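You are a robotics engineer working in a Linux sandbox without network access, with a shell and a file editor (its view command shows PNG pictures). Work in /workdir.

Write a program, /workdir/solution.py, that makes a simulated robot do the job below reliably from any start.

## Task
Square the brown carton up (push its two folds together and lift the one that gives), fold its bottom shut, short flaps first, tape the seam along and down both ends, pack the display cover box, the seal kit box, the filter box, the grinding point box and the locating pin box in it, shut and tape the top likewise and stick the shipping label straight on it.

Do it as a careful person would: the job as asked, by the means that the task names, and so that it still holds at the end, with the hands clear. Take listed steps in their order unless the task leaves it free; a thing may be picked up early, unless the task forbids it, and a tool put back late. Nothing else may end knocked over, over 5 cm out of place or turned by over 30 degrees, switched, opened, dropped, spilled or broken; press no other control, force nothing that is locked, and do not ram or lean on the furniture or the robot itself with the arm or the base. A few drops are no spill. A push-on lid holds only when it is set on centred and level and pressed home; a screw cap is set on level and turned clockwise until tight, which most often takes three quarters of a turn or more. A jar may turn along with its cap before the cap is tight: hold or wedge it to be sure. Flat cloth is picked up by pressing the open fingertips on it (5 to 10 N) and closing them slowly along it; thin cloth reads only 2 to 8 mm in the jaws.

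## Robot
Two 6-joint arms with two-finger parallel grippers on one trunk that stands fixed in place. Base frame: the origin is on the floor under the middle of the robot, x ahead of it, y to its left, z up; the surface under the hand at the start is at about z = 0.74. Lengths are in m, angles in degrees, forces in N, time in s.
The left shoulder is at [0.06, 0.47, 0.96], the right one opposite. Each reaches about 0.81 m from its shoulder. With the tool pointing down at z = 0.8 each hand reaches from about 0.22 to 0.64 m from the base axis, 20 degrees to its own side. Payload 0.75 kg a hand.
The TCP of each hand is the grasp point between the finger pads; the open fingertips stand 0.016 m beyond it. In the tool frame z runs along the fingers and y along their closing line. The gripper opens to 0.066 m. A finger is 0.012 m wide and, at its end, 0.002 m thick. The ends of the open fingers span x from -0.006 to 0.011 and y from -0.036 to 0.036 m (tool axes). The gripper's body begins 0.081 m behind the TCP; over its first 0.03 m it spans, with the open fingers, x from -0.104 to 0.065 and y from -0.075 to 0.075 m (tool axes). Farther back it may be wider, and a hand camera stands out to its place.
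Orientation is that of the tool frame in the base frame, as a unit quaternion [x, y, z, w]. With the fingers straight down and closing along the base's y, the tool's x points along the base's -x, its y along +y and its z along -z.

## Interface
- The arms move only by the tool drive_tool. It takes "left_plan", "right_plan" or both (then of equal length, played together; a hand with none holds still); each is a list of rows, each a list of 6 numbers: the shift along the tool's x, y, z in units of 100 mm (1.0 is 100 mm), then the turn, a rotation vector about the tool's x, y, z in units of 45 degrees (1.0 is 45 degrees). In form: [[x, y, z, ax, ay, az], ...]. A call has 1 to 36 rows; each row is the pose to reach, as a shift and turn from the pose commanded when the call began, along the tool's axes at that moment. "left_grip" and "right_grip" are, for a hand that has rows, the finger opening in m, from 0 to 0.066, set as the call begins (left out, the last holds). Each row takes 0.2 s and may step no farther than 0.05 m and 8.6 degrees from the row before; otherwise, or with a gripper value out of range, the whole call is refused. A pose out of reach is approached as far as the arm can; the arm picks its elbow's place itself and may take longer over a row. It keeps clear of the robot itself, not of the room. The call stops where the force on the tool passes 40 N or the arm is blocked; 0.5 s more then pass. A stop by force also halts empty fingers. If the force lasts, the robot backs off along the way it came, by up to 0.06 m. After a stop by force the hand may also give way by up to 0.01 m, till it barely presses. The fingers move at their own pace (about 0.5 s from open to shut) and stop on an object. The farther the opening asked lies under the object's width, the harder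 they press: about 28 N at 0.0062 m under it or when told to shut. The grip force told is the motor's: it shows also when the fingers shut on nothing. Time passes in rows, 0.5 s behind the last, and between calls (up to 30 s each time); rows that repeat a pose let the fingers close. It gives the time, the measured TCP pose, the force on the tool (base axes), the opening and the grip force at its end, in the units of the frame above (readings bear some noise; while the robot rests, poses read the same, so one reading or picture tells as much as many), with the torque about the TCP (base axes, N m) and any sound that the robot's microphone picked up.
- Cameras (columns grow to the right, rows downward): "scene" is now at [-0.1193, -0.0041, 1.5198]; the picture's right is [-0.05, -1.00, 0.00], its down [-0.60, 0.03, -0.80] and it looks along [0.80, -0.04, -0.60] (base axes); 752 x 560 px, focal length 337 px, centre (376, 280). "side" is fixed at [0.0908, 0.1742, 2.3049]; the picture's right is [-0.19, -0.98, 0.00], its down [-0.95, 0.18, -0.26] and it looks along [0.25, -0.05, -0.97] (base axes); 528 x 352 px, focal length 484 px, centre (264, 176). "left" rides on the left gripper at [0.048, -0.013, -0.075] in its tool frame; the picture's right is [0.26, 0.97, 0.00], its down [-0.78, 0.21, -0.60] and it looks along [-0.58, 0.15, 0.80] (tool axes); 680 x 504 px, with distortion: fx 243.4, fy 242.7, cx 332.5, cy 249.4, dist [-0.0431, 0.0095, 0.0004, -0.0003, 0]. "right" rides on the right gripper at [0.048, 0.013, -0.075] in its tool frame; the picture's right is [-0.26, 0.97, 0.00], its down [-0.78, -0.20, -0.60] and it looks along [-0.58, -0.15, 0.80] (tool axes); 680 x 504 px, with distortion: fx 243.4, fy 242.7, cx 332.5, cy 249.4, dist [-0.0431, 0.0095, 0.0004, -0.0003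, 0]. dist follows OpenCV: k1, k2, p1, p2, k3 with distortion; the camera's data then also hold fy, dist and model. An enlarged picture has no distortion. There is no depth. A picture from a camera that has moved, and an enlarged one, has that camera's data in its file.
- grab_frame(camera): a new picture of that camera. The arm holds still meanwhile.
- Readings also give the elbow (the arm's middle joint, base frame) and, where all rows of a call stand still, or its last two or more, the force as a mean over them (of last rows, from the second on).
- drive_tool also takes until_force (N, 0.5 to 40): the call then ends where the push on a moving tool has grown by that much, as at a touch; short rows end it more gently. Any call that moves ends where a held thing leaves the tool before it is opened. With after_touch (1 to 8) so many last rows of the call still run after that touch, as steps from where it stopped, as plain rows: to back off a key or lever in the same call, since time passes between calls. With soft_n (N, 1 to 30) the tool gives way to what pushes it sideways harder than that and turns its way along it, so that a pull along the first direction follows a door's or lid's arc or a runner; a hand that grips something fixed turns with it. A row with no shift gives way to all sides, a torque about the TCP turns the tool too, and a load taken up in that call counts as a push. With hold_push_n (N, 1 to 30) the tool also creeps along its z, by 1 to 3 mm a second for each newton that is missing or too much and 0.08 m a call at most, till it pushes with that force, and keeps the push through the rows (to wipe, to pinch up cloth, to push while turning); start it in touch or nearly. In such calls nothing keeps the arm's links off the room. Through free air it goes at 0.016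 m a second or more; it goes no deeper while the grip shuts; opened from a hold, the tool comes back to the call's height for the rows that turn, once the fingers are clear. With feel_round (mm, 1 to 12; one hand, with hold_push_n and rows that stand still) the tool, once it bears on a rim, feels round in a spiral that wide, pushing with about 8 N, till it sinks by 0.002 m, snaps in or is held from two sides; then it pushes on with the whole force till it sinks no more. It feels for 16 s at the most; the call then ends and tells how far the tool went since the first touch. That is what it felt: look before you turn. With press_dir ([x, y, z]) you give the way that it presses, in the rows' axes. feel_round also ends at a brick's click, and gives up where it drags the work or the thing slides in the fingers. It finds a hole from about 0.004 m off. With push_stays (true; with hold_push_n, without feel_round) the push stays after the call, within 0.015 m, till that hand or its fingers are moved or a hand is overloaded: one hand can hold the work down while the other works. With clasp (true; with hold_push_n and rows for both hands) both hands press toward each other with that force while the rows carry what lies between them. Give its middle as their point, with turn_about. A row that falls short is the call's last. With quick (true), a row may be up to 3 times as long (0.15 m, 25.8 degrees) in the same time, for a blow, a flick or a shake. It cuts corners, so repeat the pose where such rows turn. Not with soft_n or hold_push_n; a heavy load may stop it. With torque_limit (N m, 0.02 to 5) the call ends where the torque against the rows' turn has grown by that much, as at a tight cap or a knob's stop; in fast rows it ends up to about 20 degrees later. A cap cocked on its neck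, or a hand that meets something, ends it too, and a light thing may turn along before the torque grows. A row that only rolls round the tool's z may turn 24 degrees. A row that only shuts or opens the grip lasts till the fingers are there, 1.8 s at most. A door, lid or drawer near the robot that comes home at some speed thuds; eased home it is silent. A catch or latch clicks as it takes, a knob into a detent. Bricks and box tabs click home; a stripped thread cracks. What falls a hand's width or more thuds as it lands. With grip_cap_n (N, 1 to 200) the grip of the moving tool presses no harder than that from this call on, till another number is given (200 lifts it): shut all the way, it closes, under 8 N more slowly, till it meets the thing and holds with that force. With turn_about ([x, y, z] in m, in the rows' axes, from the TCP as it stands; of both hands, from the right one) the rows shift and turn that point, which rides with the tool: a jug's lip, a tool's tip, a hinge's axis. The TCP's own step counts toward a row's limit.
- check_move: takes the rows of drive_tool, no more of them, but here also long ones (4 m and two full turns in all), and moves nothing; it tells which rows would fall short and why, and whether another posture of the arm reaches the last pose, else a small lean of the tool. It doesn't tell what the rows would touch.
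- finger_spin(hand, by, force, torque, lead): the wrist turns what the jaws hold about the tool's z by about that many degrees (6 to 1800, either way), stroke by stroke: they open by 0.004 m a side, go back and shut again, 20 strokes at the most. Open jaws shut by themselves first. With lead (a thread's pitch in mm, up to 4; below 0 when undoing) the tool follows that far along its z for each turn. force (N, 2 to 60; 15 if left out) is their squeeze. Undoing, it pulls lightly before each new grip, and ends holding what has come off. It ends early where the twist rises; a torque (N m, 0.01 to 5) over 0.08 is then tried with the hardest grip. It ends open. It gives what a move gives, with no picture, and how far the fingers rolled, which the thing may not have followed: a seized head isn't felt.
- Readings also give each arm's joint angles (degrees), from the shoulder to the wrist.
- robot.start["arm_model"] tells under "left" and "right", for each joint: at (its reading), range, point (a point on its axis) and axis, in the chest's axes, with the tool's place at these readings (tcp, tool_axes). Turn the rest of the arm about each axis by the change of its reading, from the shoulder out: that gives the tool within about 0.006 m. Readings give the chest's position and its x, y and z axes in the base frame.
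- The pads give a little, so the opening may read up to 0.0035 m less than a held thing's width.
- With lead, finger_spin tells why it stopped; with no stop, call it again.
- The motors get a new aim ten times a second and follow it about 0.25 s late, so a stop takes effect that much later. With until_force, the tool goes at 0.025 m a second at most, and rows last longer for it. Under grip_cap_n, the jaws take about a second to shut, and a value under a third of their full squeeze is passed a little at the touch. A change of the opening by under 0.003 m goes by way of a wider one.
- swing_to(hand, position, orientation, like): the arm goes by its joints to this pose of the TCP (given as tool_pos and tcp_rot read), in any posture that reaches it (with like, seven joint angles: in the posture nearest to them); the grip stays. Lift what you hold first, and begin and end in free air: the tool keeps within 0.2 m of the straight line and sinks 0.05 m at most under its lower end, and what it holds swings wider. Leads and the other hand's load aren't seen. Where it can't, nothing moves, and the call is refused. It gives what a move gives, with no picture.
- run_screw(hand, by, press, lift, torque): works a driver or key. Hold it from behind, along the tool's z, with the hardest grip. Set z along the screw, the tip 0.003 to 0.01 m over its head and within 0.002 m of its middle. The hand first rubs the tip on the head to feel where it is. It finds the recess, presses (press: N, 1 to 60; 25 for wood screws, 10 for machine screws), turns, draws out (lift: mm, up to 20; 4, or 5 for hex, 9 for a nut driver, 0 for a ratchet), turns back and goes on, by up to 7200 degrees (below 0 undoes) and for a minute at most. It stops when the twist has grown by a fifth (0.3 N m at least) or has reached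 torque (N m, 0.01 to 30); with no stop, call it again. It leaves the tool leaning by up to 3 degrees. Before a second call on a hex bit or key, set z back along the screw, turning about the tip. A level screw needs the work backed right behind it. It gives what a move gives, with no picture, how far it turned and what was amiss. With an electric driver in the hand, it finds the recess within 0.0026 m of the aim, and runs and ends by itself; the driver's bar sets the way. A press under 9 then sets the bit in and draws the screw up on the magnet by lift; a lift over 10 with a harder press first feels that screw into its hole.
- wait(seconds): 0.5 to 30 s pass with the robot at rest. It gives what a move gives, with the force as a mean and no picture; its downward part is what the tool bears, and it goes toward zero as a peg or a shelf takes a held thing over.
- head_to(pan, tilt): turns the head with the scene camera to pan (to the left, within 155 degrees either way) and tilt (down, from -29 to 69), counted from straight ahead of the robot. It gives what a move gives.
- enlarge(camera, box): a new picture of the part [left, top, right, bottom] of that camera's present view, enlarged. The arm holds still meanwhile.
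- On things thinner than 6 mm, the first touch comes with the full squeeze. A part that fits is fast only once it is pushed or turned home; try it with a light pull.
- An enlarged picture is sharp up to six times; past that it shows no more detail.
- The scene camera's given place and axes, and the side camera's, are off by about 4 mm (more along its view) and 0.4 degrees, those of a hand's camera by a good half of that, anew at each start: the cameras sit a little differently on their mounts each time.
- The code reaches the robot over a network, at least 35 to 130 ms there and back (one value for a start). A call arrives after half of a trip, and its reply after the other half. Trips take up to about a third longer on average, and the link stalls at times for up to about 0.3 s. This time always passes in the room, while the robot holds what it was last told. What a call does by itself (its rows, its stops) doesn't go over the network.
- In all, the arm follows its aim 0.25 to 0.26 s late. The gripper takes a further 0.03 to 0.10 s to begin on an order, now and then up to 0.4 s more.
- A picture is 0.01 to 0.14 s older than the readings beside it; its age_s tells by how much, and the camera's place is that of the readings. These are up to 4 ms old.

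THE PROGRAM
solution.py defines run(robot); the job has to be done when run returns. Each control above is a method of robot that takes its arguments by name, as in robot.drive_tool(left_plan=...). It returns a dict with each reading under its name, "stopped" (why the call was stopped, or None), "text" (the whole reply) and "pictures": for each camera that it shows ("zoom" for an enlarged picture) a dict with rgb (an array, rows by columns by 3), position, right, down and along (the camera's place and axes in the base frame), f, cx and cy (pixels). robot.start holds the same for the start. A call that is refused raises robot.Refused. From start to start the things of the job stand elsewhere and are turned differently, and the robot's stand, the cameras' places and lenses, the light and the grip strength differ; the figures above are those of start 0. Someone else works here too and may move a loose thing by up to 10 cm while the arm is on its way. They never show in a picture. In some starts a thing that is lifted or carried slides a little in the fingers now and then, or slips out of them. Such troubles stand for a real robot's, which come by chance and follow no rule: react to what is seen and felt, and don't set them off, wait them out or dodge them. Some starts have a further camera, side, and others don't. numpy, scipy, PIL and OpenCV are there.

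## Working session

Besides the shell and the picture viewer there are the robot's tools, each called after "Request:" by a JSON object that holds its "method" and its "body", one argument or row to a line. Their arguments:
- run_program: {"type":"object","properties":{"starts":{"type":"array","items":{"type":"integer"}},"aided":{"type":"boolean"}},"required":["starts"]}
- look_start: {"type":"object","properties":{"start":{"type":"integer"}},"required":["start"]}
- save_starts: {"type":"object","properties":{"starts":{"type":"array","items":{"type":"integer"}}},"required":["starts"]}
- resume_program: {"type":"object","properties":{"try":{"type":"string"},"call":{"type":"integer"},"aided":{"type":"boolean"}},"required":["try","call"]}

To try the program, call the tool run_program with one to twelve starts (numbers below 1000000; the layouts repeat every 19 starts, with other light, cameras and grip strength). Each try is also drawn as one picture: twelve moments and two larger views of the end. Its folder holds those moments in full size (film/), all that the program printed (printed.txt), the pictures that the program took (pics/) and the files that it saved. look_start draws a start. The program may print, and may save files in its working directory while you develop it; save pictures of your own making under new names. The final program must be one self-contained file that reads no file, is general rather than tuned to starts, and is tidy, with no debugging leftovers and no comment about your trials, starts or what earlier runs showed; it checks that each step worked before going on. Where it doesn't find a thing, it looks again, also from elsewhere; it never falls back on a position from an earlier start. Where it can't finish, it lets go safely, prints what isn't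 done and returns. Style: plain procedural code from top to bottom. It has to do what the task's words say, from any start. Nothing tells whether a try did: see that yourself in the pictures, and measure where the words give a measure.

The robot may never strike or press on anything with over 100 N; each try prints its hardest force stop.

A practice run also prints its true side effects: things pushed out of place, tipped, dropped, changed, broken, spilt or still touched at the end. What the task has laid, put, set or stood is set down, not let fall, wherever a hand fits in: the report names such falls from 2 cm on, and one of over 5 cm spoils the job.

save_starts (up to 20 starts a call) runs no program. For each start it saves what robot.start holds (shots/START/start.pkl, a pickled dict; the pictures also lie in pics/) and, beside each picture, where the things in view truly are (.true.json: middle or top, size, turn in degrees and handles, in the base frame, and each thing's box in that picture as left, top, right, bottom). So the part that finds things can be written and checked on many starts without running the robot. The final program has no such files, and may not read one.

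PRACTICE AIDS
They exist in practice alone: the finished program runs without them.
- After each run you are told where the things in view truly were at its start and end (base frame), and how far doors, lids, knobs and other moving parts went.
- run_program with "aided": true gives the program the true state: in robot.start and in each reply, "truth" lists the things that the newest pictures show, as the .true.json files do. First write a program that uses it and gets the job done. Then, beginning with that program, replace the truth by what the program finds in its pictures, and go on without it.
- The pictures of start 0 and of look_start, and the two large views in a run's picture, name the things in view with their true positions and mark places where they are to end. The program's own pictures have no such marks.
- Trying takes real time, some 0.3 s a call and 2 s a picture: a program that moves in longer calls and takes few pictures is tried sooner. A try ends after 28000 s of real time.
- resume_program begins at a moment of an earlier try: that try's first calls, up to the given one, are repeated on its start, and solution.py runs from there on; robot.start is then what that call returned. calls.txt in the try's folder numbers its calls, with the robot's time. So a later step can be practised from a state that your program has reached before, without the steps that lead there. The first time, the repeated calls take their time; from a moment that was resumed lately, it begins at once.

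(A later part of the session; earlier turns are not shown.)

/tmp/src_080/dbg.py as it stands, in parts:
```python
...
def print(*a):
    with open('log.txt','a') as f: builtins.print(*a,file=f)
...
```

```bash
cd /workdir; sed -n '166,183p' runs/083_start18/log.txt | cut -c1-150; sed -n '250,258p' runs/083_start18/calls.txt; cat src/f_tape.py
```

```text
G h 119 4 -35 r33 y1 n-2 | 134 9 -44 r37 y2 n-1 | tw7 dr40
  at 126 -27 -> 115 -29 rip
gun [0.0004 0.0006 0.0008 0.6359 0.2298 1.8006] 0.36
G h 117 1 -32 r31 y1 n-2 | 133 9 -40 r35 y2 n-1 | tw9 dr40
near wall -0.027 True
  at 126 -27 -> 116 -25 
  at 126 -27 -> 115 -24 
  at 126 -27 -> 114 -25 
   248 heard: snap
  at 126 -27 -> 116 -24 snap
  at 160 -27 -> 159 -28 
  at 170 50 -> 169 50 
match [  0.4328  -0.0267 -24.12    -1.7917  90.0218  90.0232  89.8241  90.0482] 0.261
tape shows [0.15 0.16 0.17 0.2  0.21 0.24 0.24 0.24 0.26 0.28 0.29 0.33 0.32]
TAPED True
MARK taped 253 t 325.2
STOP 254 drive_tool stopped in row 32 (right hand): the held thing left the tool; the commanded pose is now the measured one
  SHORT 254 ['stopped in row 32 (right hand): the held thing left the tool; the commanded pose is now the measured one']
250 323.2 s drive_tool
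251 325.2 s drive_tool
252 325.4 s enlarge
253 325.9 s enlarge
254 333.4 s drive_tool
255 337.0 s drive_tool
256 338.0 s drive_tool
257 339.7 s drive_tool
258 341.1 s drive_tool


# ---------------------------------------------------------------- taping

GUN_WEIGHT, GUN_MASS_CENTRE = 4.5, vec(0.11, 0.005, 0)
GUN_GRIP = vec(0.045, 0, -0.005)
GUN_SLIP = vec(0.01, 0, -0.002)         # in the tool frame, as it droops
GUN_DROOP = 45                          # lifted, it turns in the jaws until its tail meets the gripper
GUN_LEAN = 2                            # keeps it against that stop when it is pressed down
WALL_PUSH, TOP_PUSH = 8, 10
AT_WALL = LENGTH / 2 + ROLLER_RADIUS


class Mishap(Exception):
    """This strip of tape has gone wrong; another may be laid."""


def carry_gun(axes, roller):
    """Note the gun's axes and its roller's place in the tool frame."""
    state["gun"] = axes, roller
    state["right"].update(contact=roller, load=(GUN_WEIGHT, roller + axes @ (GUN_MASS_CENTRE - ROLLER)))


def gun_axes(run, rise):
    """The gun running along run, handle ahead and raised by rise."""
    u, w = -cos(rise) * run - sin(rise) * Z, np.cross(Z, run)
    return np.column_stack([u, np.cross(w, u), w]) @ rot(Y, GUN_LEAN)


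def roller_at(point, run, rise, push=NO_PUSH):
    axes, roller = state["gun"]
    tool = gun_axes(run, rise) @ axes.T
    return pose(point - tool @ roller, tool, push)


def roller_place():
    position, axes, _ = measured("right")
    return position + axes @ state["gun"][1]


def fit_gun(picture, held, spread, hiding=np.zeros((0, 4, 3)), **options):
    """How well a picture shows the gun, and its axes and roller in the tool frame; the search begins from held."""
    (position, tool, _), (axes, roller) = measured("right"), held
    shape = gun_at(picture, position + tool @ (roller - axes @ ROLLER), tool @ axes, GUN_GRIP, tool, hiding)
    found, merit = fit(picture, edge_field(picture), shape, np.zeros(6), spread, **options)
    note('gun', found, round(merit, 2)); sketch(picture, shape, found)
    turned_axes = Rotation.from_rotvec(found[3:], degrees=True).as_matrix() @ axes
    return merit, (turned_axes, roller + found[:3] + (turned_axes - axes) @ (ROLLER - GUN_GRIP))


def follow_gun():
    """The gun turns in the jaws under load: follow that by its roll in the hand's camera."""
    before, picture = state["roll"], hand_view("right", (0, 0, 0.58, 0.43))
    fits = [fit_gun(picture, before, (0.007, 0.003, 0.007, 4, 12, 14), blurs=(20, 9, 4), rows=160, rounds=18)]
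    if fits[0][0] < 0.27:
        fits.append(fit_gun(picture, before, (0.012, 0.005, 0.012, 12, 18, 32), blurs=(30, 15, 8, 4), rows=300))
    merit, (axes, roller) = max(fits, key=lambda each: each[0])
    state["gun unseen"] = 0 if merit > 0.2 else state["gun unseen"] + 1
    if merit > 0.2:
        turn, state["roll"] = axes @ before[0].T, (axes, roller)
        carry_gun(turn @ state["gun"][0], roller + turn @ (state["gun"][1] - before[1]))
    if state["gun unseen"] > 1 or not holds_gun():
        raise Mishap
    centre,along=state['carton']; gstate('h',centre+top_height()*Z,-along)


def gun_twist():
    """By how many degrees the load has pried the handle round between the fingers."""
    return abs(wrap(heading(state["roll"][0][:, 1]) - heading(state["roll at rest"][0][:, 1])))


def sight_gun():
    """Take the arm's and the hand camera's errors out of the gun's place, with the scene camera."""
    follow_gun()
    centre, along = state["carton"]
    carton = block_shape(vec(LENGTH, WIDTH, HEIGHT), top_height() - HEIGHT)(np.array([[*centre[:2], heading(along)]]))[1][0]
    picture = look_at(roller_place() + 0.1 * Z, 0.15)
    merit, seen = fit_gun(picture, state["gun"], (0.004, 0.004, 0.004, 3, 3, 7), carton)
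    if merit > 0.22:
        carry_gun(*seen)
    gstate('s',centre+top_height()*Z,-along)


def gun_arc(handle, u):
    """Poses of the right hand from the lying gun's handle up round its nose."""
    v = np.cross(Z, u)
    axes, handle = frame(-Z, -v), handle + GUN_HEIGHT * Z
    twist = inverse("right", pose(handle, axes))[5] % 360 - 360
    axes = rot(Z, min(0, twist + 171)) @ axes
    start = handle + GUN_GRIP[0] * u + GUN_GRIP[2] * Z
    nose = start + (ROLLER[0] + ROLLER_RADIUS - GUN_GRIP[0]) * u
    return [pose(nose + rot(v, angle) @ (start - nose), axes) for angle in np.linspace(0, GUN_DROOP, 6)]


def gun_is_at(handle, u):
    """Whether the hand's camera shows the roll's red hub where it is expected."""
    picture = hand_view("right", (0, 0, 1, 1))
    hub = handle + rot(Z, heading(u)) @ ROLL + (GUN_HEIGHT + TAPE_WIDTH / 2) * Z
    patches = blobs(ndimage.binary_opening(painted(picture, "red"), iterations=2), 300)
    off = [np.linalg.norm(cv2.minEnclosingCircle(np.float32(on_plane(picture, pixels, hub[2])[:, :2]))[0] - hub[:2]) for pixels in patches]
    note('hub off', np.round(off, 3))
    return min(off, default=1) < 0.016


def holds_gun():
    return 0.014 < opening("right") < 0.03


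def take_gun():
    """Take the lying gun by its handle and raise it."""
    for _ in range(4):
        park("right")
        handle, u = state["things"]["gun"] = search("tape gun", find_gun)
        if np.linalg.norm(handle - state["gun's place"][0]) > 0.03:
            state["gun's place"] = handle, u
        arc = gun_arc(handle, u)
        swing("right", shifted(arc[0], 0.1 * Z))
        grip("right", 0.055)
        if not gun_is_at(handle, u):
            continue
        move(right=arc[0])
        settle("right")
        grip("right", 0, grip_cap_n=12)
        if holds_gun():
            lying = frame(Z, np.cross(Z, u))
            axes = arc[0][1].T @ rot(lying[:, 1], GUN_DROOP) @ lying
            carry_gun(axes, axes @ (ROLLER - GUN_GRIP) + GUN_SLIP)
            state.update({"roll": state["gun"], "gun unseen": 0})
            move(right=arc[1:], step=0.025)
            move(right=shifted(arc[0], 0.27 * Z), right_grip=0, grip_cap_n=200)
            move(right=pose(wanted("right")[0], rot(Z, -100) @ wanted("right")[1]))
            if holds_gun():
                return
        state["right"].update(contact=TIP, load=None)
        move(right=shifted(wanted("right"), 0.1 * Z), right_grip=0.055, grip_cap_n=200)
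    raise Trouble("the tape gun cannot be taken")


def put_gun_back():
    """Lower the gun onto its nose and lay it on its side."""
    arc = gun_arc(*state["gun's place"])
    high = pose(arc[0][0] + 0.27 * Z, rot(Z, -100) @ arc[0][1])
    move(right=[high, shifted(arc[-1], 0.08 * Z), arc[-1]], step=0.03)
    state["right"].update(contact=TIP, load=None)
    move(right=arc[-2::-1], step=0.015); rep('gun down', 'right')
    grip("right", 0.055)
    shift("right", 0.15 * Z)


def roll(ahead, up, rise, forward=0.0, down=0.0, follow=True):
    """Lead the roller to a place told from the seam's middle; the left hand pushes back. Returns what was heard."""
    centre, along = state["carton"]
    hold = wanted("left")
    state["sounds"] = ""
    move(left=pose(*hold[:2], hold[2][2] * Z + 0.7 * forward * along), step=0.009,
         right=roller_at(centre - ahead * along + (top_height() + up) * Z, -along, rise, -forward * along - down * Z))
    d=roller_place()-centre-top_height()*Z; note('  at %.0f %.0f -> %.0f %.0f'%(ahead*1000,up*1000,-d@along*1000,d[2]*1000), state["sounds"])
    if follow:
        follow_gun()
    return state["sounds"]


def run_down_wall(ahead, rise, push):
    """Roll down an end wall, at most to its middle. Returns how far, and whether the tape was heard to come off."""
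    rips = 0
    for step, up in enumerate((-0.027, -0.027, -0.034, -0.04, -0.046, -0.052)):
        rips += "rip" in roll(ahead, up, rise, push())
        if rips > 1 or (rips and step > 1 and roller_place()[2] < top_height() - 0.05):
            break
    return up, rips > 0


def tape_far_end():
    """The far wall, its edge and the start of the seam."""
    def push():
        return np.interp(gun_twist(), (7, 15), (WALL_PUSH, 3.5))

    centre, along = state["carton"]
    for rise in (90, 87, 84, 81):
        ready = roller_at(centre + 0.15 * along + (top_height() + 0.025) * Z, -along, rise)
        if wrist_reach("right", ready) < REACH + 0.01:
            break
    move(right=[shifted(ready, -0.1 * Y), ready])
    sight_gun()
    state["roll at rest"] = state["roll"]
    roll(-0.145, -0.027, rise)
    settle("right")
    _, stuck = run_down_wall(-AT_WALL, rise, push)
    roll(-AT_WALL, -0.027, rise, push(), follow=False)
    heard = roll(-AT_WALL, -0.005, rise, push())
    heard += roll(-AT_WALL, -0.002, rise - 2, 3) + roll(-AT_WALL, 0.013, rise - 2, 2)
    match_carton(SHUT, 2)
    heard += roll(-0.095, 0.016, rise - 2, 1.5, follow=False)
    sight_gun()
    heard += "".join(roll(ahead, ROLLER_RADIUS, rise, 2, TOP_PUSH) for ahead, rise in ((-0.09, rise - 6), (-0.07, 75), (-0.045, 75)))
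    if not stuck or "snap" in heard or heard.count("rip") < 2:
        raise Mishap


def tape_near_end():
    """The rest of the seam and the near wall, then the cut."""
    heard = "".join(roll(ahead, ROLLER_RADIUS, 75, 1.5, TOP_PUSH, follow=ahead > 0.04) for ahead in (-0.015, 0.015, 0.04, 0.065))
    heard += "".join(roll(0.09, ROLLER_RADIUS, rise, 0, 9) for rise in (75, 50, 30))
    for ahead, up, down in ((0.106, 0.012, 7), (0.116, 0.014, 1), (0.13, 0.01, 0)):
        heard += roll(ahead, up, 30, 0, down)
    heard += "".join(roll(AT_WALL, -0.006, 30, -push) for push in (0, 3.5, 5.5, 7))
    if "snap" in heard:
        raise Mishap
    up, stuck = run_down_wall(AT_WALL, 30, lambda: -7); note('near wall', up, stuck)
    cut_tape(up)


def cut_tape(up):
    """Tip the gun until its blade meets the tape, and draw it away."""
    for rise in (38, 45, 52, 60):
        if "snap" in roll(AT_WALL, up, rise, -5, follow=False):
            break
    roll(0.16, up, rise, follow=False)
    roll(0.17, 0.05, 60, follow=False)


def lift_gun_off():
    """Raise the gun from wherever it is, until any tape on it has torn off."""
    centre, along = state["carton"]
    ahead = (centre - roller_place()) @ along
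    clear = ahead + 0.025 * np.sign(ahead) * (roller_place()[2] < top_height())
    rise = np.degrees(np.arcsin(np.clip(-(measured("right")[1] @ state["gun"][0])[2, 0], -1, 1)))
    roll(clear, roller_place()[2] - top_height(), rise, follow=False)
    roll(clear, 0.1, 60, follow=False)


def hold_beside_seam():
    centre, along = state["carton"]
    left = np.cross(Z, along)
    axes, point = aim(heading(-left), 35), centre + top_height() * Z + 0.03 * along + 0.058 * left
    move(left=[shifted(measured("left"), 0.04 * Z), tip_at(point + 0.04 * Z, axes), tip_at(point, axes),
               tip_at(point, axes, -18 * Z)], step=0.025)


def tape_shows():
    """Whether the scene camera sees tape all along the seam and on the near wall: it is redder than the card beside it."""
    centre, along = state["carton"]
    top, right = centre + top_height() * Z, np.cross(along, Z)
    picture = look_at(top - 0.03 * along, 0.15)
    redness = np.log(cv2.GaussianBlur(np.float32(picture["rgb"]) + 5, (0, 0), 2)) @ vec(2, -1.5, 0)
    spots = np.array([top + ahead * along for ahead in np.linspace(-0.095, 0.095, 11)]
                     + [top - LENGTH / 2 * along - down * Z for down in (0.016, 0.03)])

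    def seen(aside):
        return ndimage.map_coordinates(redness, (project(picture, spots + aside * right) - 0.5).T[::-1], order=1, mode="nearest")

    contrast = np.maximum(seen(0.006), seen(0.014)) - seen(0.038); note('tape shows', contrast.round(2)); cv2.imwrite('s%04d.jpg' % DEV['n'], picture['rgb'][:, :, ::-1])
    return (contrast > 0.07).all()


def tape_seam():
    """One strip along the seam and down both ends, while the left hand holds the flaps shut."""
    beside = False
    for _ in range(4):
        take_gun(); mark('gun')
        try:
            tape_far_end()
            if not beside:
                hold_beside_seam()
                beside = True
            find_carton(SHUT, leeway=2); cart(); mark('aside')
            tape_near_end()
            laid = True
        except Mishap:
            lift_gun_off(); note('STRIP FAILED')
            laid = False
        if not holds_gun():
            raise Trouble("the tape gun is lost")
        shift("right", -0.22 * Y)
        find_carton(SHUT, leeway=2)
        taped = laid and tape_shows(); note('TAPED', taped); mark('taped')
        put_gun_back()
        if taped:
            break
    shift("left", 0.1 * Z)
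    park(); note(state["gun's place"], find_gun())
    if not taped or min(find_carton(SHUT)[2:]) < 78:
        raise Trouble("the tape does not hold")
```

```bash
cd /workdir; grep -l "" runs/07[5-9]*/log.txt runs/08[0-3]*/log.txt | wc -l; grep -H "^STOP.*held thing" runs/07*/log.txt runs/08*/log.txt | cut -c1-120; ls runs/083_start18; cat runs/083_start18/printed.txt | head; python3 - <<'E'
import cv2,glob,numpy as np
fs=sorted(glob.glob('/workdir/runs/083_start18/film/*'))
print(fs)
E
cat src/c_things.py src/g_pack.py
```

```text
33
runs/080_start19/log.txt:STOP 327 drive_tool stopped in row 7 (right hand): the held thing left the tool; the commanded 
runs/080_start20/log.txt:STOP 528 drive_tool stopped in row 7 (left hand): the held thing left the tool; the commanded p
runs/082_start7/log.txt:STOP 377 drive_tool stopped in row 10 (right hand): the held thing left the tool; the commanded 
runs/083_start13/log.txt:STOP 198 drive_tool stopped in row 9 (right hand): the held thing left the tool; the commanded 
runs/083_start13/log.txt:STOP 264 drive_tool stopped in row 1 (right hand): the held thing left the tool; the commanded 
runs/083_start18/log.txt:STOP 254 drive_tool stopped in row 32 (right hand): the held thing left the tool; the commanded
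calls.txt
film
film.png
log.txt
pics
printed.txt
s0061.jpg
s0062.jpg
s0063.jpg
s0064.jpg
s0065.jpg
s0066.jpg
s0067.jpg
s0068.jpg
s0070.jpg
s0095.jpg
s0106.jpg
s0120.jpg
s0128.jpg
s0143.jpg
s0147.jpg
s0148.jpg
s0171.jpg
s0174.jpg
s0184.jpg
s0185.jpg
s0187.jpg
s0190.jpg
s0192.jpg
s0194.jpg
s0196.jpg
s0199.jpg
s0201.jpg
s0203.jpg
s0204.jpg
s0206.jpg
s0207.jpg
s0209.jpg
s0211.jpg
s0213.jpg
s0215.jpg
s0220.jpg
s0222.jpg
s0224.jpg
s0226.jpg
s0228.jpg
s0230.jpg
s0232.jpg
s0234.jpg
s0236.jpg
s0238.jpg
s0240.jpg
s0242.jpg
s0244.jpg
s0252.jpg
s0253.jpg
s0262.jpg
s0275.jpg
s0285.jpg
s0287.jpg
s0290.jpg
s0302.jpg
s0304.jpg
s0307.jpg
s0320.jpg
s0322.jpg
s0325.jpg
s0337.jpg
s0339.jpg
s0342.jpg
s0354.jpg
s0356.jpg
s0359.jpg
s0372.jpg
s0373.jpg
s0388.jpg
s0400.jpg
solution.py
states.txt
['/workdir/runs/083_start18/film/00_0s.png', '/workdir/runs/083_start18/film/01_34s.png', '/workdir/runs/083_start18/film/02_67s.png', '/workdir/runs/083_start18/film/03_107s.png', '/workdir/runs/083_start18/film/04_170s.png', '/workdir/runs/083_start18/film/05_235s.png', '/workdir/runs/083_start18/film/06_292s.png', '/workdir/runs/083_start18/film/07_387s.png', '/workdir/runs/083_start18/film/08_457s.png', '/workdir/runs/083_start18/film/09_557s.png', '/workdir/runs/083_start18/film/10_560s.png', '/workdir/runs/083_start18/film/11_567s.png']


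# ---------------------------------------------------------------- the loose things

# name: paint, size, hand, place in the carton (along, across), and whether it lies on the first box
BOXES = {
    "display cover box": ("white", vec(0.110, 0.058, 0.024), "left", (0.0, 0.0), False),
    "seal kit box": ("green", vec(0.050, 0.050, 0.025), "left", (0.068, 0.015), False),
    "filter box": ("yellow", vec(0.060, 0.036, 0.036), "left", (0.0, 0.033), True),
    "grinding point box": ("red", vec(0.055, 0.045, 0.022), "left", (-0.068, 0.015), False),
    "locating pin box": ("blue", vec(0.055, 0.040, 0.028), "right", (0.0, -0.034), True),
}
LABEL, FEEDER_TOP = vec(0.114, 0.076, 0.0005), 0.815


def block_shape(size, floor):
    """Parameters: the middle and the heading."""
    def shape(rows):
        x, y, yaw = rows.T[..., None]
        u, v, w = size[0] / 2 * levels(yaw), size[1] / 2 * levels(yaw + 90), size[2] / 2 * Z + 0 * x
        middle = x * X + y * Y + floor * Z + w
        return outlined([panel(middle + w, u, v)] + [panel(middle + side * out, across, w) for out, across in ((u, v), (v, u))
                                                     for side in (-1, 1) if size[2] > 0.01])
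    return shape


def find_block(paint, size, floor, picture):
    """Place and heading of a block, from a picture of the table and a closer look; or None."""
    found = []
    for _, place, along in blocks_in(picture, paint, size, floor)[:3]:
        near = look_at(place + floor * Z, 0.12)
        for _, spot, along in blocks_in(near, paint, size, floor):
            if np.linalg.norm(spot - place) < 0.04:
                row, merit = fit(near, edge_field(near), block_shape(size, floor), (*spot[:2], heading(along)),
                                 (0.02, 0.02, 14), rows=100, rounds=14)
                note('block', paint, row, round(merit, 2)); sketch(near, block_shape(size, floor), row)
                found.append((merit, vec(*row[:2], 0), level(row[2])))
                break
        if found and found[-1][0] > 0.42:
            break
    best = max(found, key=lambda each: each[0], default=None)
    return best[1:] if best and best[0] > 0.28 else None


def find_box(name, picture=None):
    return find_block(*BOXES[name][:2], TABLE, picture or overview())


def find_label(picture=None):
    found = find_block("white", LABEL, FEEDER_TOP, picture or overview())
    return found and (found[0], found[1] * np.sign(found[1][0]))


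def find_gun(picture=None):
    """The middle of the lying gun's handle and the way to its roller, or None."""
    picture = picture or overview()
    reds = [on_plane(picture, pixels, GUN_HEIGHT + 0.02) for pixels in blobs(ndimage.binary_opening(painted(picture, "red")), 30)]
    reds = [(points.mean(axis=0) * (1, 1, 0), sorted(cv2.minAreaRect(np.float32(points[:, :2]))[1])) for points in reds]
    for hub in (middle for middle, sides in reds if 0.055 < sides[0] and sides[1] < 0.095 and on_table(middle)):
        for handle in (middle for middle, sides in reds if sides[1] > 0.09 and 0.08 < np.linalg.norm(middle - hub) < 0.17):
            yaw = heading(hub - handle) - heading(ROLL)
            lying = gun_at(picture, hub - rot(Z, yaw) @ ROLL + GUN_HEIGHT * Z, rot(Z, yaw), ROLL)
            found = match(lying, (hub + handle) / 2 + TABLE * Z, 0.17, np.zeros(6), (0.015, 0.015, 0, 0, 0, 12), 0.2, carton=False)
            if found is not None:
                return hub + found[:3] - rot(Z, yaw + found[5]) @ ROLL, level(yaw + found[5])
    return None


def survey():
    picture = overview()
    state["things"] = {name: find_box(name, picture) or search(name, lambda: find_box(name)) for name in BOXES}
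    state["things"]["label"] = find_label(picture) or search("label", find_label)
    state["things"]["gun"] = state["gun's place"] = find_gun(picture) or search("tape gun", find_gun)


def block(centre, along, length, width, top):
    """Something that stands on the table, for the hand to keep clear of."""
    return centre[:2], np.array([along[:2], np.cross(Z, along)[:2]]), vec(length, width) / 2, top


def obstacles(but=None):
    blocks = []
    for name, (place, along) in state["things"].items():
        if name == "label" and but != name:
            blocks.append(block(place + 0.02 * along, along, 0.15, 0.12, FEEDER_TOP))
        elif name == "gun":
            blocks += [block(place + rot(Z, heading(along)) @ vec(0.155, 0.012, 0), along, 0.17, 0.125, TABLE + 0.06),
                       block(place, along, 0.13, 0.024, TABLE + 0.047)]
        elif name != but:
            blocks.append(block(place, along, *BOXES[name][1] + TABLE * Z))
    return blocks


def hull(width):
    """Points on the hand in the tool frame, with the fingers that far apart."""
    points = []
    for back in np.linspace(0, 0.09, 7):
        for x in (-min(0.006 + 0.36 * back, 0.026), min(0.011 + 0.46 * back, 0.034)):
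            points += [(x, side * (width / 2 + min(0.003 + 0.3 * back, 0.022)), back) for side in (-1, 1)]
    points += [(x, y, back) for x in (-0.028, 0.028) for y in np.linspace(-0.075, 0.075, 7) for back in (0.097, 0.125)]
    points += [(x, y, back) for y in (-0.024, 0.024)
               for x, back in ((-0.065, 0.105), (-0.085, 0.1), (-0.104, 0.113), (-0.1, 0.15), (0.05, 0.08), (0.065, 0.09),
                               (0.06, 0.12), (0.04, 0.16), (0.04, 0.22), (-0.04, 0.22))]
    return np.array(points) * vec(1, 1, -1) + TIP[2] * Z


def clearance(target, points, blocks):
    points = target[0] + points @ target[1].T
    least = points[:, 2].min() - TABLE + 0.02
    for centre, axes, half, top in blocks:
        out = np.column_stack([abs((points[:, :2] - centre) @ axes.T) - half, points[:, 2] - top])
        least = min(least, (np.linalg.norm(np.maximum(out, 0), axis=1) + np.minimum(out.max(axis=1), 0)).min())
    return least


def feasible(hand, target):
    q = inverse(hand, target)
    return wrist_reach(hand, target) < REACH and (q > JOINT_LOW + 8).all() and (q < JOINT_HIGH - 8).all() and q[4] > 12


# ---------------------------------------------------------------- packing

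FLOOR = TABLE + 2 * CARD + 0.001
TRAVEL = TABLE + HEIGHT + SHORT_FLAP + 0.05
GRIP_DEPTH = 0.013                      # fingertips under a box's top


def open_carton_blocks(centre, along):
    across = np.cross(Z, along)
    blocks = []
    for side in (-1, 1):
        blocks += [block(centre + side * along * (LENGTH / 2 - CARD + 0.05), along, 0.1, WIDTH, TABLE + HEIGHT + SHORT_FLAP),
                   block(centre + side * across * (WIDTH / 2 - CARD + 0.04), along, LENGTH, 0.08, TABLE + HEIGHT),
                   block(centre + side * across * (WIDTH / 2 + 0.055), along, LENGTH, 0.04, TABLE + HEIGHT + 0.02)]
    return blocks


def grasps(name, place, along, blocks):
    """Ways to take a box that lies at place: cost, pitch, gripped width, pose and wrist twist."""
    _, (length, width, height), hand = BOXES[name][:3]
    found = []
    for line, size in ((np.cross(Z, along), width), (along, length)):
        if size > max(width, 0.055):
            continue
        points = hull(min(size + 0.02, 0.066))
        for side in (-1, 1):
            for pitch in range(-50, 51, 5):
                axes = frame(-Z, side * line) @ rot(Y, pitch)
                target = tip_at(place + (TABLE + height - GRIP_DEPTH) * Z + 0.008 * axes[:, 2] * vec(1, 1, 0), axes)
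                if feasible(hand, target) and feasible(hand, shifted(target, 0.06 * Z)):
                    room = clearance(target, points, blocks)
                    cost = abs(pitch) * 0.15 + (size - width) * 1000 + 2500 * max(0.012 - room, 0)
                    found.append((cost, pitch, size, target, inverse(hand, target)[5]))
    return found


def placings(name, centre, along, blocks):
    """Ways to hold a box over its place in the carton: cost, pitch, roll, pose and wrist twist."""
    _, (length, width, height), hand, (ahead, aside), stacked = BOXES[name]
    across = np.cross(Z, along)
    rest = centre + ahead * along + aside * across + (FLOOR + stacked * 0.024) * Z
    points, found = hull(width + 0.008), []
    for line in (along, -along) + ((across, -across) if length < 0.1 else ()):
        for pitch in range(-40, 41, 5):
            for roll in range(-20, 21, 5):
                axes = frame(-Z, line) @ rot(X, roll) @ rot(Y, pitch)
                target = tip_at(rest + (height - GRIP_DEPTH + width / 2 * abs(sin(roll))) * Z, axes)
                if wrist_reach(hand, target) < REACH:
                    room = clearance(target, points, blocks)
                    if room > -0.005 and feasible(hand, target):
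                        found.append((2500 * max(0.012 - room, 0), pitch, roll, target, inverse(hand, target)[5]))
    return found


def plan_transfer(name, place, lying, others, centre, along, inside):
    """The best pair of a grasp and a hold over the box's place in the carton."""
    takes, puts = grasps(name, place, lying, others), placings(name, centre, along, inside)
    pairs = [(take[0] + put[0] + 0.05 * (put[2] ** 2 + (take[1] - put[1]) ** 2) + 0.02 * abs(take[4] - put[4]), take, put)
             for take in takes for put in puts]
    return min(pairs, key=lambda pair: pair[0], default=None)


def over(hand, target, height):
    return within_reach(hand, shifted(target, (height - target[0][2]) * Z))


def draw_nearer(name, blocks):
    """Slide a box that is hard to grasp to a freer place, with the shut fingertips pressing on its top."""
    (place, _), (_, size, hand) = state["things"][name], BOXES[name][:3]
    top, outline = place + (TABLE + size[2]) * Z, np.linalg.norm(size[:2]) / 2 * levels(np.arange(0, 360, 45)[:, None])

    def room(point):
        return clearance(pose(point + (TABLE + 0.02) * Z, np.eye(3)), outline, blocks)

    def merit(way):
        far = np.linalg.norm((place + way - mirror(hand) @ SHOULDER)[:2])
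        return min(room(place + way), 0.04) + 3 * min(room(place + way / 2), 0.005) - 0.7 * max(abs(far - 0.42) - 0.11, 0)

    def finger(point, line, push=NO_PUSH):
        return within_reach(hand, tip_at(point, frame(-Z, level(line)), push))

    way = max((length * level(turn) for length in (0.06, 0.09, 0.12, 0.15) for turn in range(0, 360, 10)), key=merit)
    line = max(range(0, 180, 15), key=lambda turn: min(clearance(finger(top + share * way, turn), hull(0), blocks) for share in (0, 0.5, 1)))
    line = heading(easy_line(hand, place, level(line))); note('draw', name, way, line)
    start = top + 0.005 * unit(way)
    swing(hand, finger(start + 0.12 * Z, line))
    move(**{hand: finger(start + 0.01 * Z, line), hand + "_grip": 0})
    settle(hand)
    move(**{hand: [finger(start + share * way, line, -5 * Z) for share in (0, 0, 0.5, 1)]}, step=0.012); rep('drawn', hand)
    move(**{hand: [finger(start + way + up * Z, line) for up in (0.01, 0.12)]})


def box_under_hand(name):
    """The place and heading of a box as the camera of the hand above it shows them, or None."""
    paint, size, hand = BOXES[name][:3]
    picture = hand_view(hand, (0.2, 0, 0.8, 0.6))
    place, along = state["things"][name]
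    found, merit = fit(picture, edge_field(picture, arm_pixels(picture)), block_shape(size, TABLE), (*place[:2], heading(along)),
                       (0.018, 0.018, 12), blurs=(12, 6, 2.5), rows=100, rounds=14)
    note('under hand', found - (*place[:2], heading(along)), round(merit, 2)); sketch(picture, block_shape(size, TABLE), found)
    return (vec(*found[:2], 0), level(found[2])) if merit > 0.25 else None


def take_box(name, inside, nudge):
    """Grip a box and raise it. Returns its gripped width and the hand's pose for setting it down; None if it is not held."""
    hand = BOXES[name][2]
    (place, along), others = state["things"][name], obstacles(but=name) + inside
    plan = plan_transfer(name, place, along, others, *state["carton"], inside)
    if plan is None or plan[1][0] > 15:
        draw_nearer(name, others)
        return None
    cost, (_, pitch, size, take, _), (_, put_pitch, roll, put, _) = plan; note(name, 'cost %.0f' % cost, pitch, put_pitch, roll, size)
    swing(hand, over(hand, take, TABLE + 0.15))
    move(**{hand: within_reach(hand, shifted(take, 0.07 * Z)), hand + "_grip": min(size + 0.022, 0.066)})
    seen = box_under_hand(name)
    if seen is None:
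        return None
    take = turned(take, place, rot(Z, heading(seen[1]) - heading(along)), seen[0] - place + nudge * np.cross(Z, along))
    move(**{hand: shifted(take, 0.03 * Z)})
    settle(hand)
    move(**{hand: take}, step=0.008)
    if measured(hand)[0][2] > take[0][2] + 0.007:
        move(**{hand: shifted(measured(hand), 0.08 * Z)}); note('LANDED ON BOX')
        return None
    grip(hand, 0); rep('grip', hand)
    move(**{hand: [shifted(take, 0.04 * Z), over(hand, take, TRAVEL)]}); rep('up', hand)
    return (size, put) if abs(opening(hand) - size) < 0.006 else None


def set_box_down(name, size, put):
    """Carry the held box into the carton. Returns whether it was still held when it got there."""
    _, _, hand, (ahead, _), _ = BOXES[name]
    middle = shifted(put, -0.01 * np.sign(ahead) * state["carton"][1])
    lift = 0.032 if ahead else 0.01
    swing(hand, over(hand, middle, TRAVEL + 0.01))
    if abs(opening(hand) - size) > 0.006:
        return False
    move(**{hand: [over(hand, middle, TABLE + HEIGHT), shifted(middle, lift * Z), shifted(put, lift * Z)]}, step=0.02)
    settle(hand)
    move(**{hand: shifted(put, -0.002 * Z)}, step=0.008); rep('put', hand)
    grip(hand, min(size + 0.008, 0.066))
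    move(**{hand: [shifted(put, 0.03 * Z), shifted(middle, 0.045 * Z), over(hand, middle, TRAVEL)]}, step=0.025)
    return True


def pack_boxes():
    centre, along = state["carton"]
    across, inside = np.cross(Z, along), open_carton_blocks(centre, along)
    for name, (_, (length, width, height), hand, (ahead, aside), stacked) in BOXES.items():
        for nudge in (0, 0, 0.003, -0.003, 0, 0.005, -0.005):
            state["things"][name] = search(name, lambda: find_box(name))
            held = take_box(name, inside, nudge)
            packed = held and set_box_down(name, *held)
            park(hand)
            if packed:
                break
        else:
            raise Trouble(f"the {name} cannot be packed")
        del state["things"][name]; glook2(); mark(name)
        inside.append(block(centre + ahead * along + aside * across, across, length, width, FLOOR + height + stacked * 0.024))
```

```bash
cd /workdir; sed -n '192,200p' runs/083_start13/calls.txt; grep -n -B3 -A3 "^STOP 198\|^STOP 264" runs/083_start13/log.txt | cut -c1-130;  grep -n -B3 -A3 "^STOP 377" runs/082_start7/log.txt | cut -c1-130; python3 - <<'E'
import cv2,glob,numpy as np
d='/workdir/runs/083_start18/'
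fs=sorted(glob.glob(d+'pics/*scene.png'),key=lambda f:int(f.split('/')[-1].split('_')[0])); print([f.split('/')[-1] for f in fs])
im=[cv2.imread(d+x) for x in ('s0253.jpg','s0262.jpg','film/06_292s.png','film/07_387s.png')]
im=[cv2.resize(i,(640,480)) for i in im]
cv2.imwrite('/tmp/a.png',np.vstack([np.hstack(im[:2]),np.hstack(im[2:])]))
E
```

```text
192 289.7 s enlarge
193 293.4 s swing_to
194 294.3 s drive_tool
195 294.4 s enlarge
196 295.7 s drive_tool
197 298.9 s drive_tool
198 301.2 s drive_tool
199 303.1 s drive_tool
200 306.7 s drive_tool
94-gun down r tip [ 0.471 -0.297  0.771] err [13.  1. 22.] rot [ 0.9 -2.6 -0.1] F [-6. -5. 30.] w 0.0218 q [  23.   31.  100.   -0
95-match [-0.0031  0.0012  0.      0.      0.      6.0791] 0.462
96-hub off [0.002 0.122]
97:STOP 198 drive_tool stopped in row 9 (right hand): the held thing left the tool; the commanded pose is now the measured one
98-  SHORT 198 ['stopped in row 9 (right hand): the held thing left the tool; the commanded pose is now the measured one']
99-match [-0.0036  0.001   0.      0.      0.      6.4236] 0.452
100-hub off [0.002 0.121]
--
160-gun down r tip [ 0.458 -0.3    0.748] err [ 1. -2.  0.] rot [ 0.  -0.  -0.1] F [ 0. -0.  5.] w 0.0218 q [  23.   34.  101.    
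161-match [-0.0033  0.0013  0.      0.      0.      6.0828] 0.461
162-hub off [0.002 0.123]
163:STOP 264 drive_tool stopped in row 1 (right hand): the held thing left the tool; the commanded pose is now the measured one
164-  SHORT 264 ['stopped in row 1 (right hand): the held thing left the tool; the commanded pose is now the measured one']
165-MARK gun 267 t 403.4
166-gun [ 0.0012 -0.002   0.0006  1.4853 -1.101  -2.2362] 0.41
261- C=([0.358, -0.062, 0.792], 159.0, 90) Ftf=90.4 bbf=90.0 btf=90.4 bw=91.3 ltf=92.6 rbf=89.7 rtf=91.7 rw=88.7
262-match [-0.0028  0.0013  0.      0.      0.      5.1823] 0.473
263-hub off [0.002 0.12 ]
264:STOP 377 drive_tool stopped in row 10 (right hand): the held thing left the tool; the commanded pose is now the measured one
265-  SHORT 377 ['stopped in row 10 (right hand): the held thing left the tool; the commanded pose is now the measured one']
266-match [-0.0031  0.0015  0.      0.      0.      5.7157] 0.478
267-hub off [0.002 0.119]
['000_scene.png', '004_scene.png', '067_scene.png', '068_scene.png', '199_scene.png', '294_scene.png', '321_scene.png', '339_scene.png', '358_scene.png', '375_scene.png', '392_scene.png', '441_scene.png', '443_scene.png', '444_scene.png', '446_scene.png', '447_scene.png', '449_scene.png']
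```

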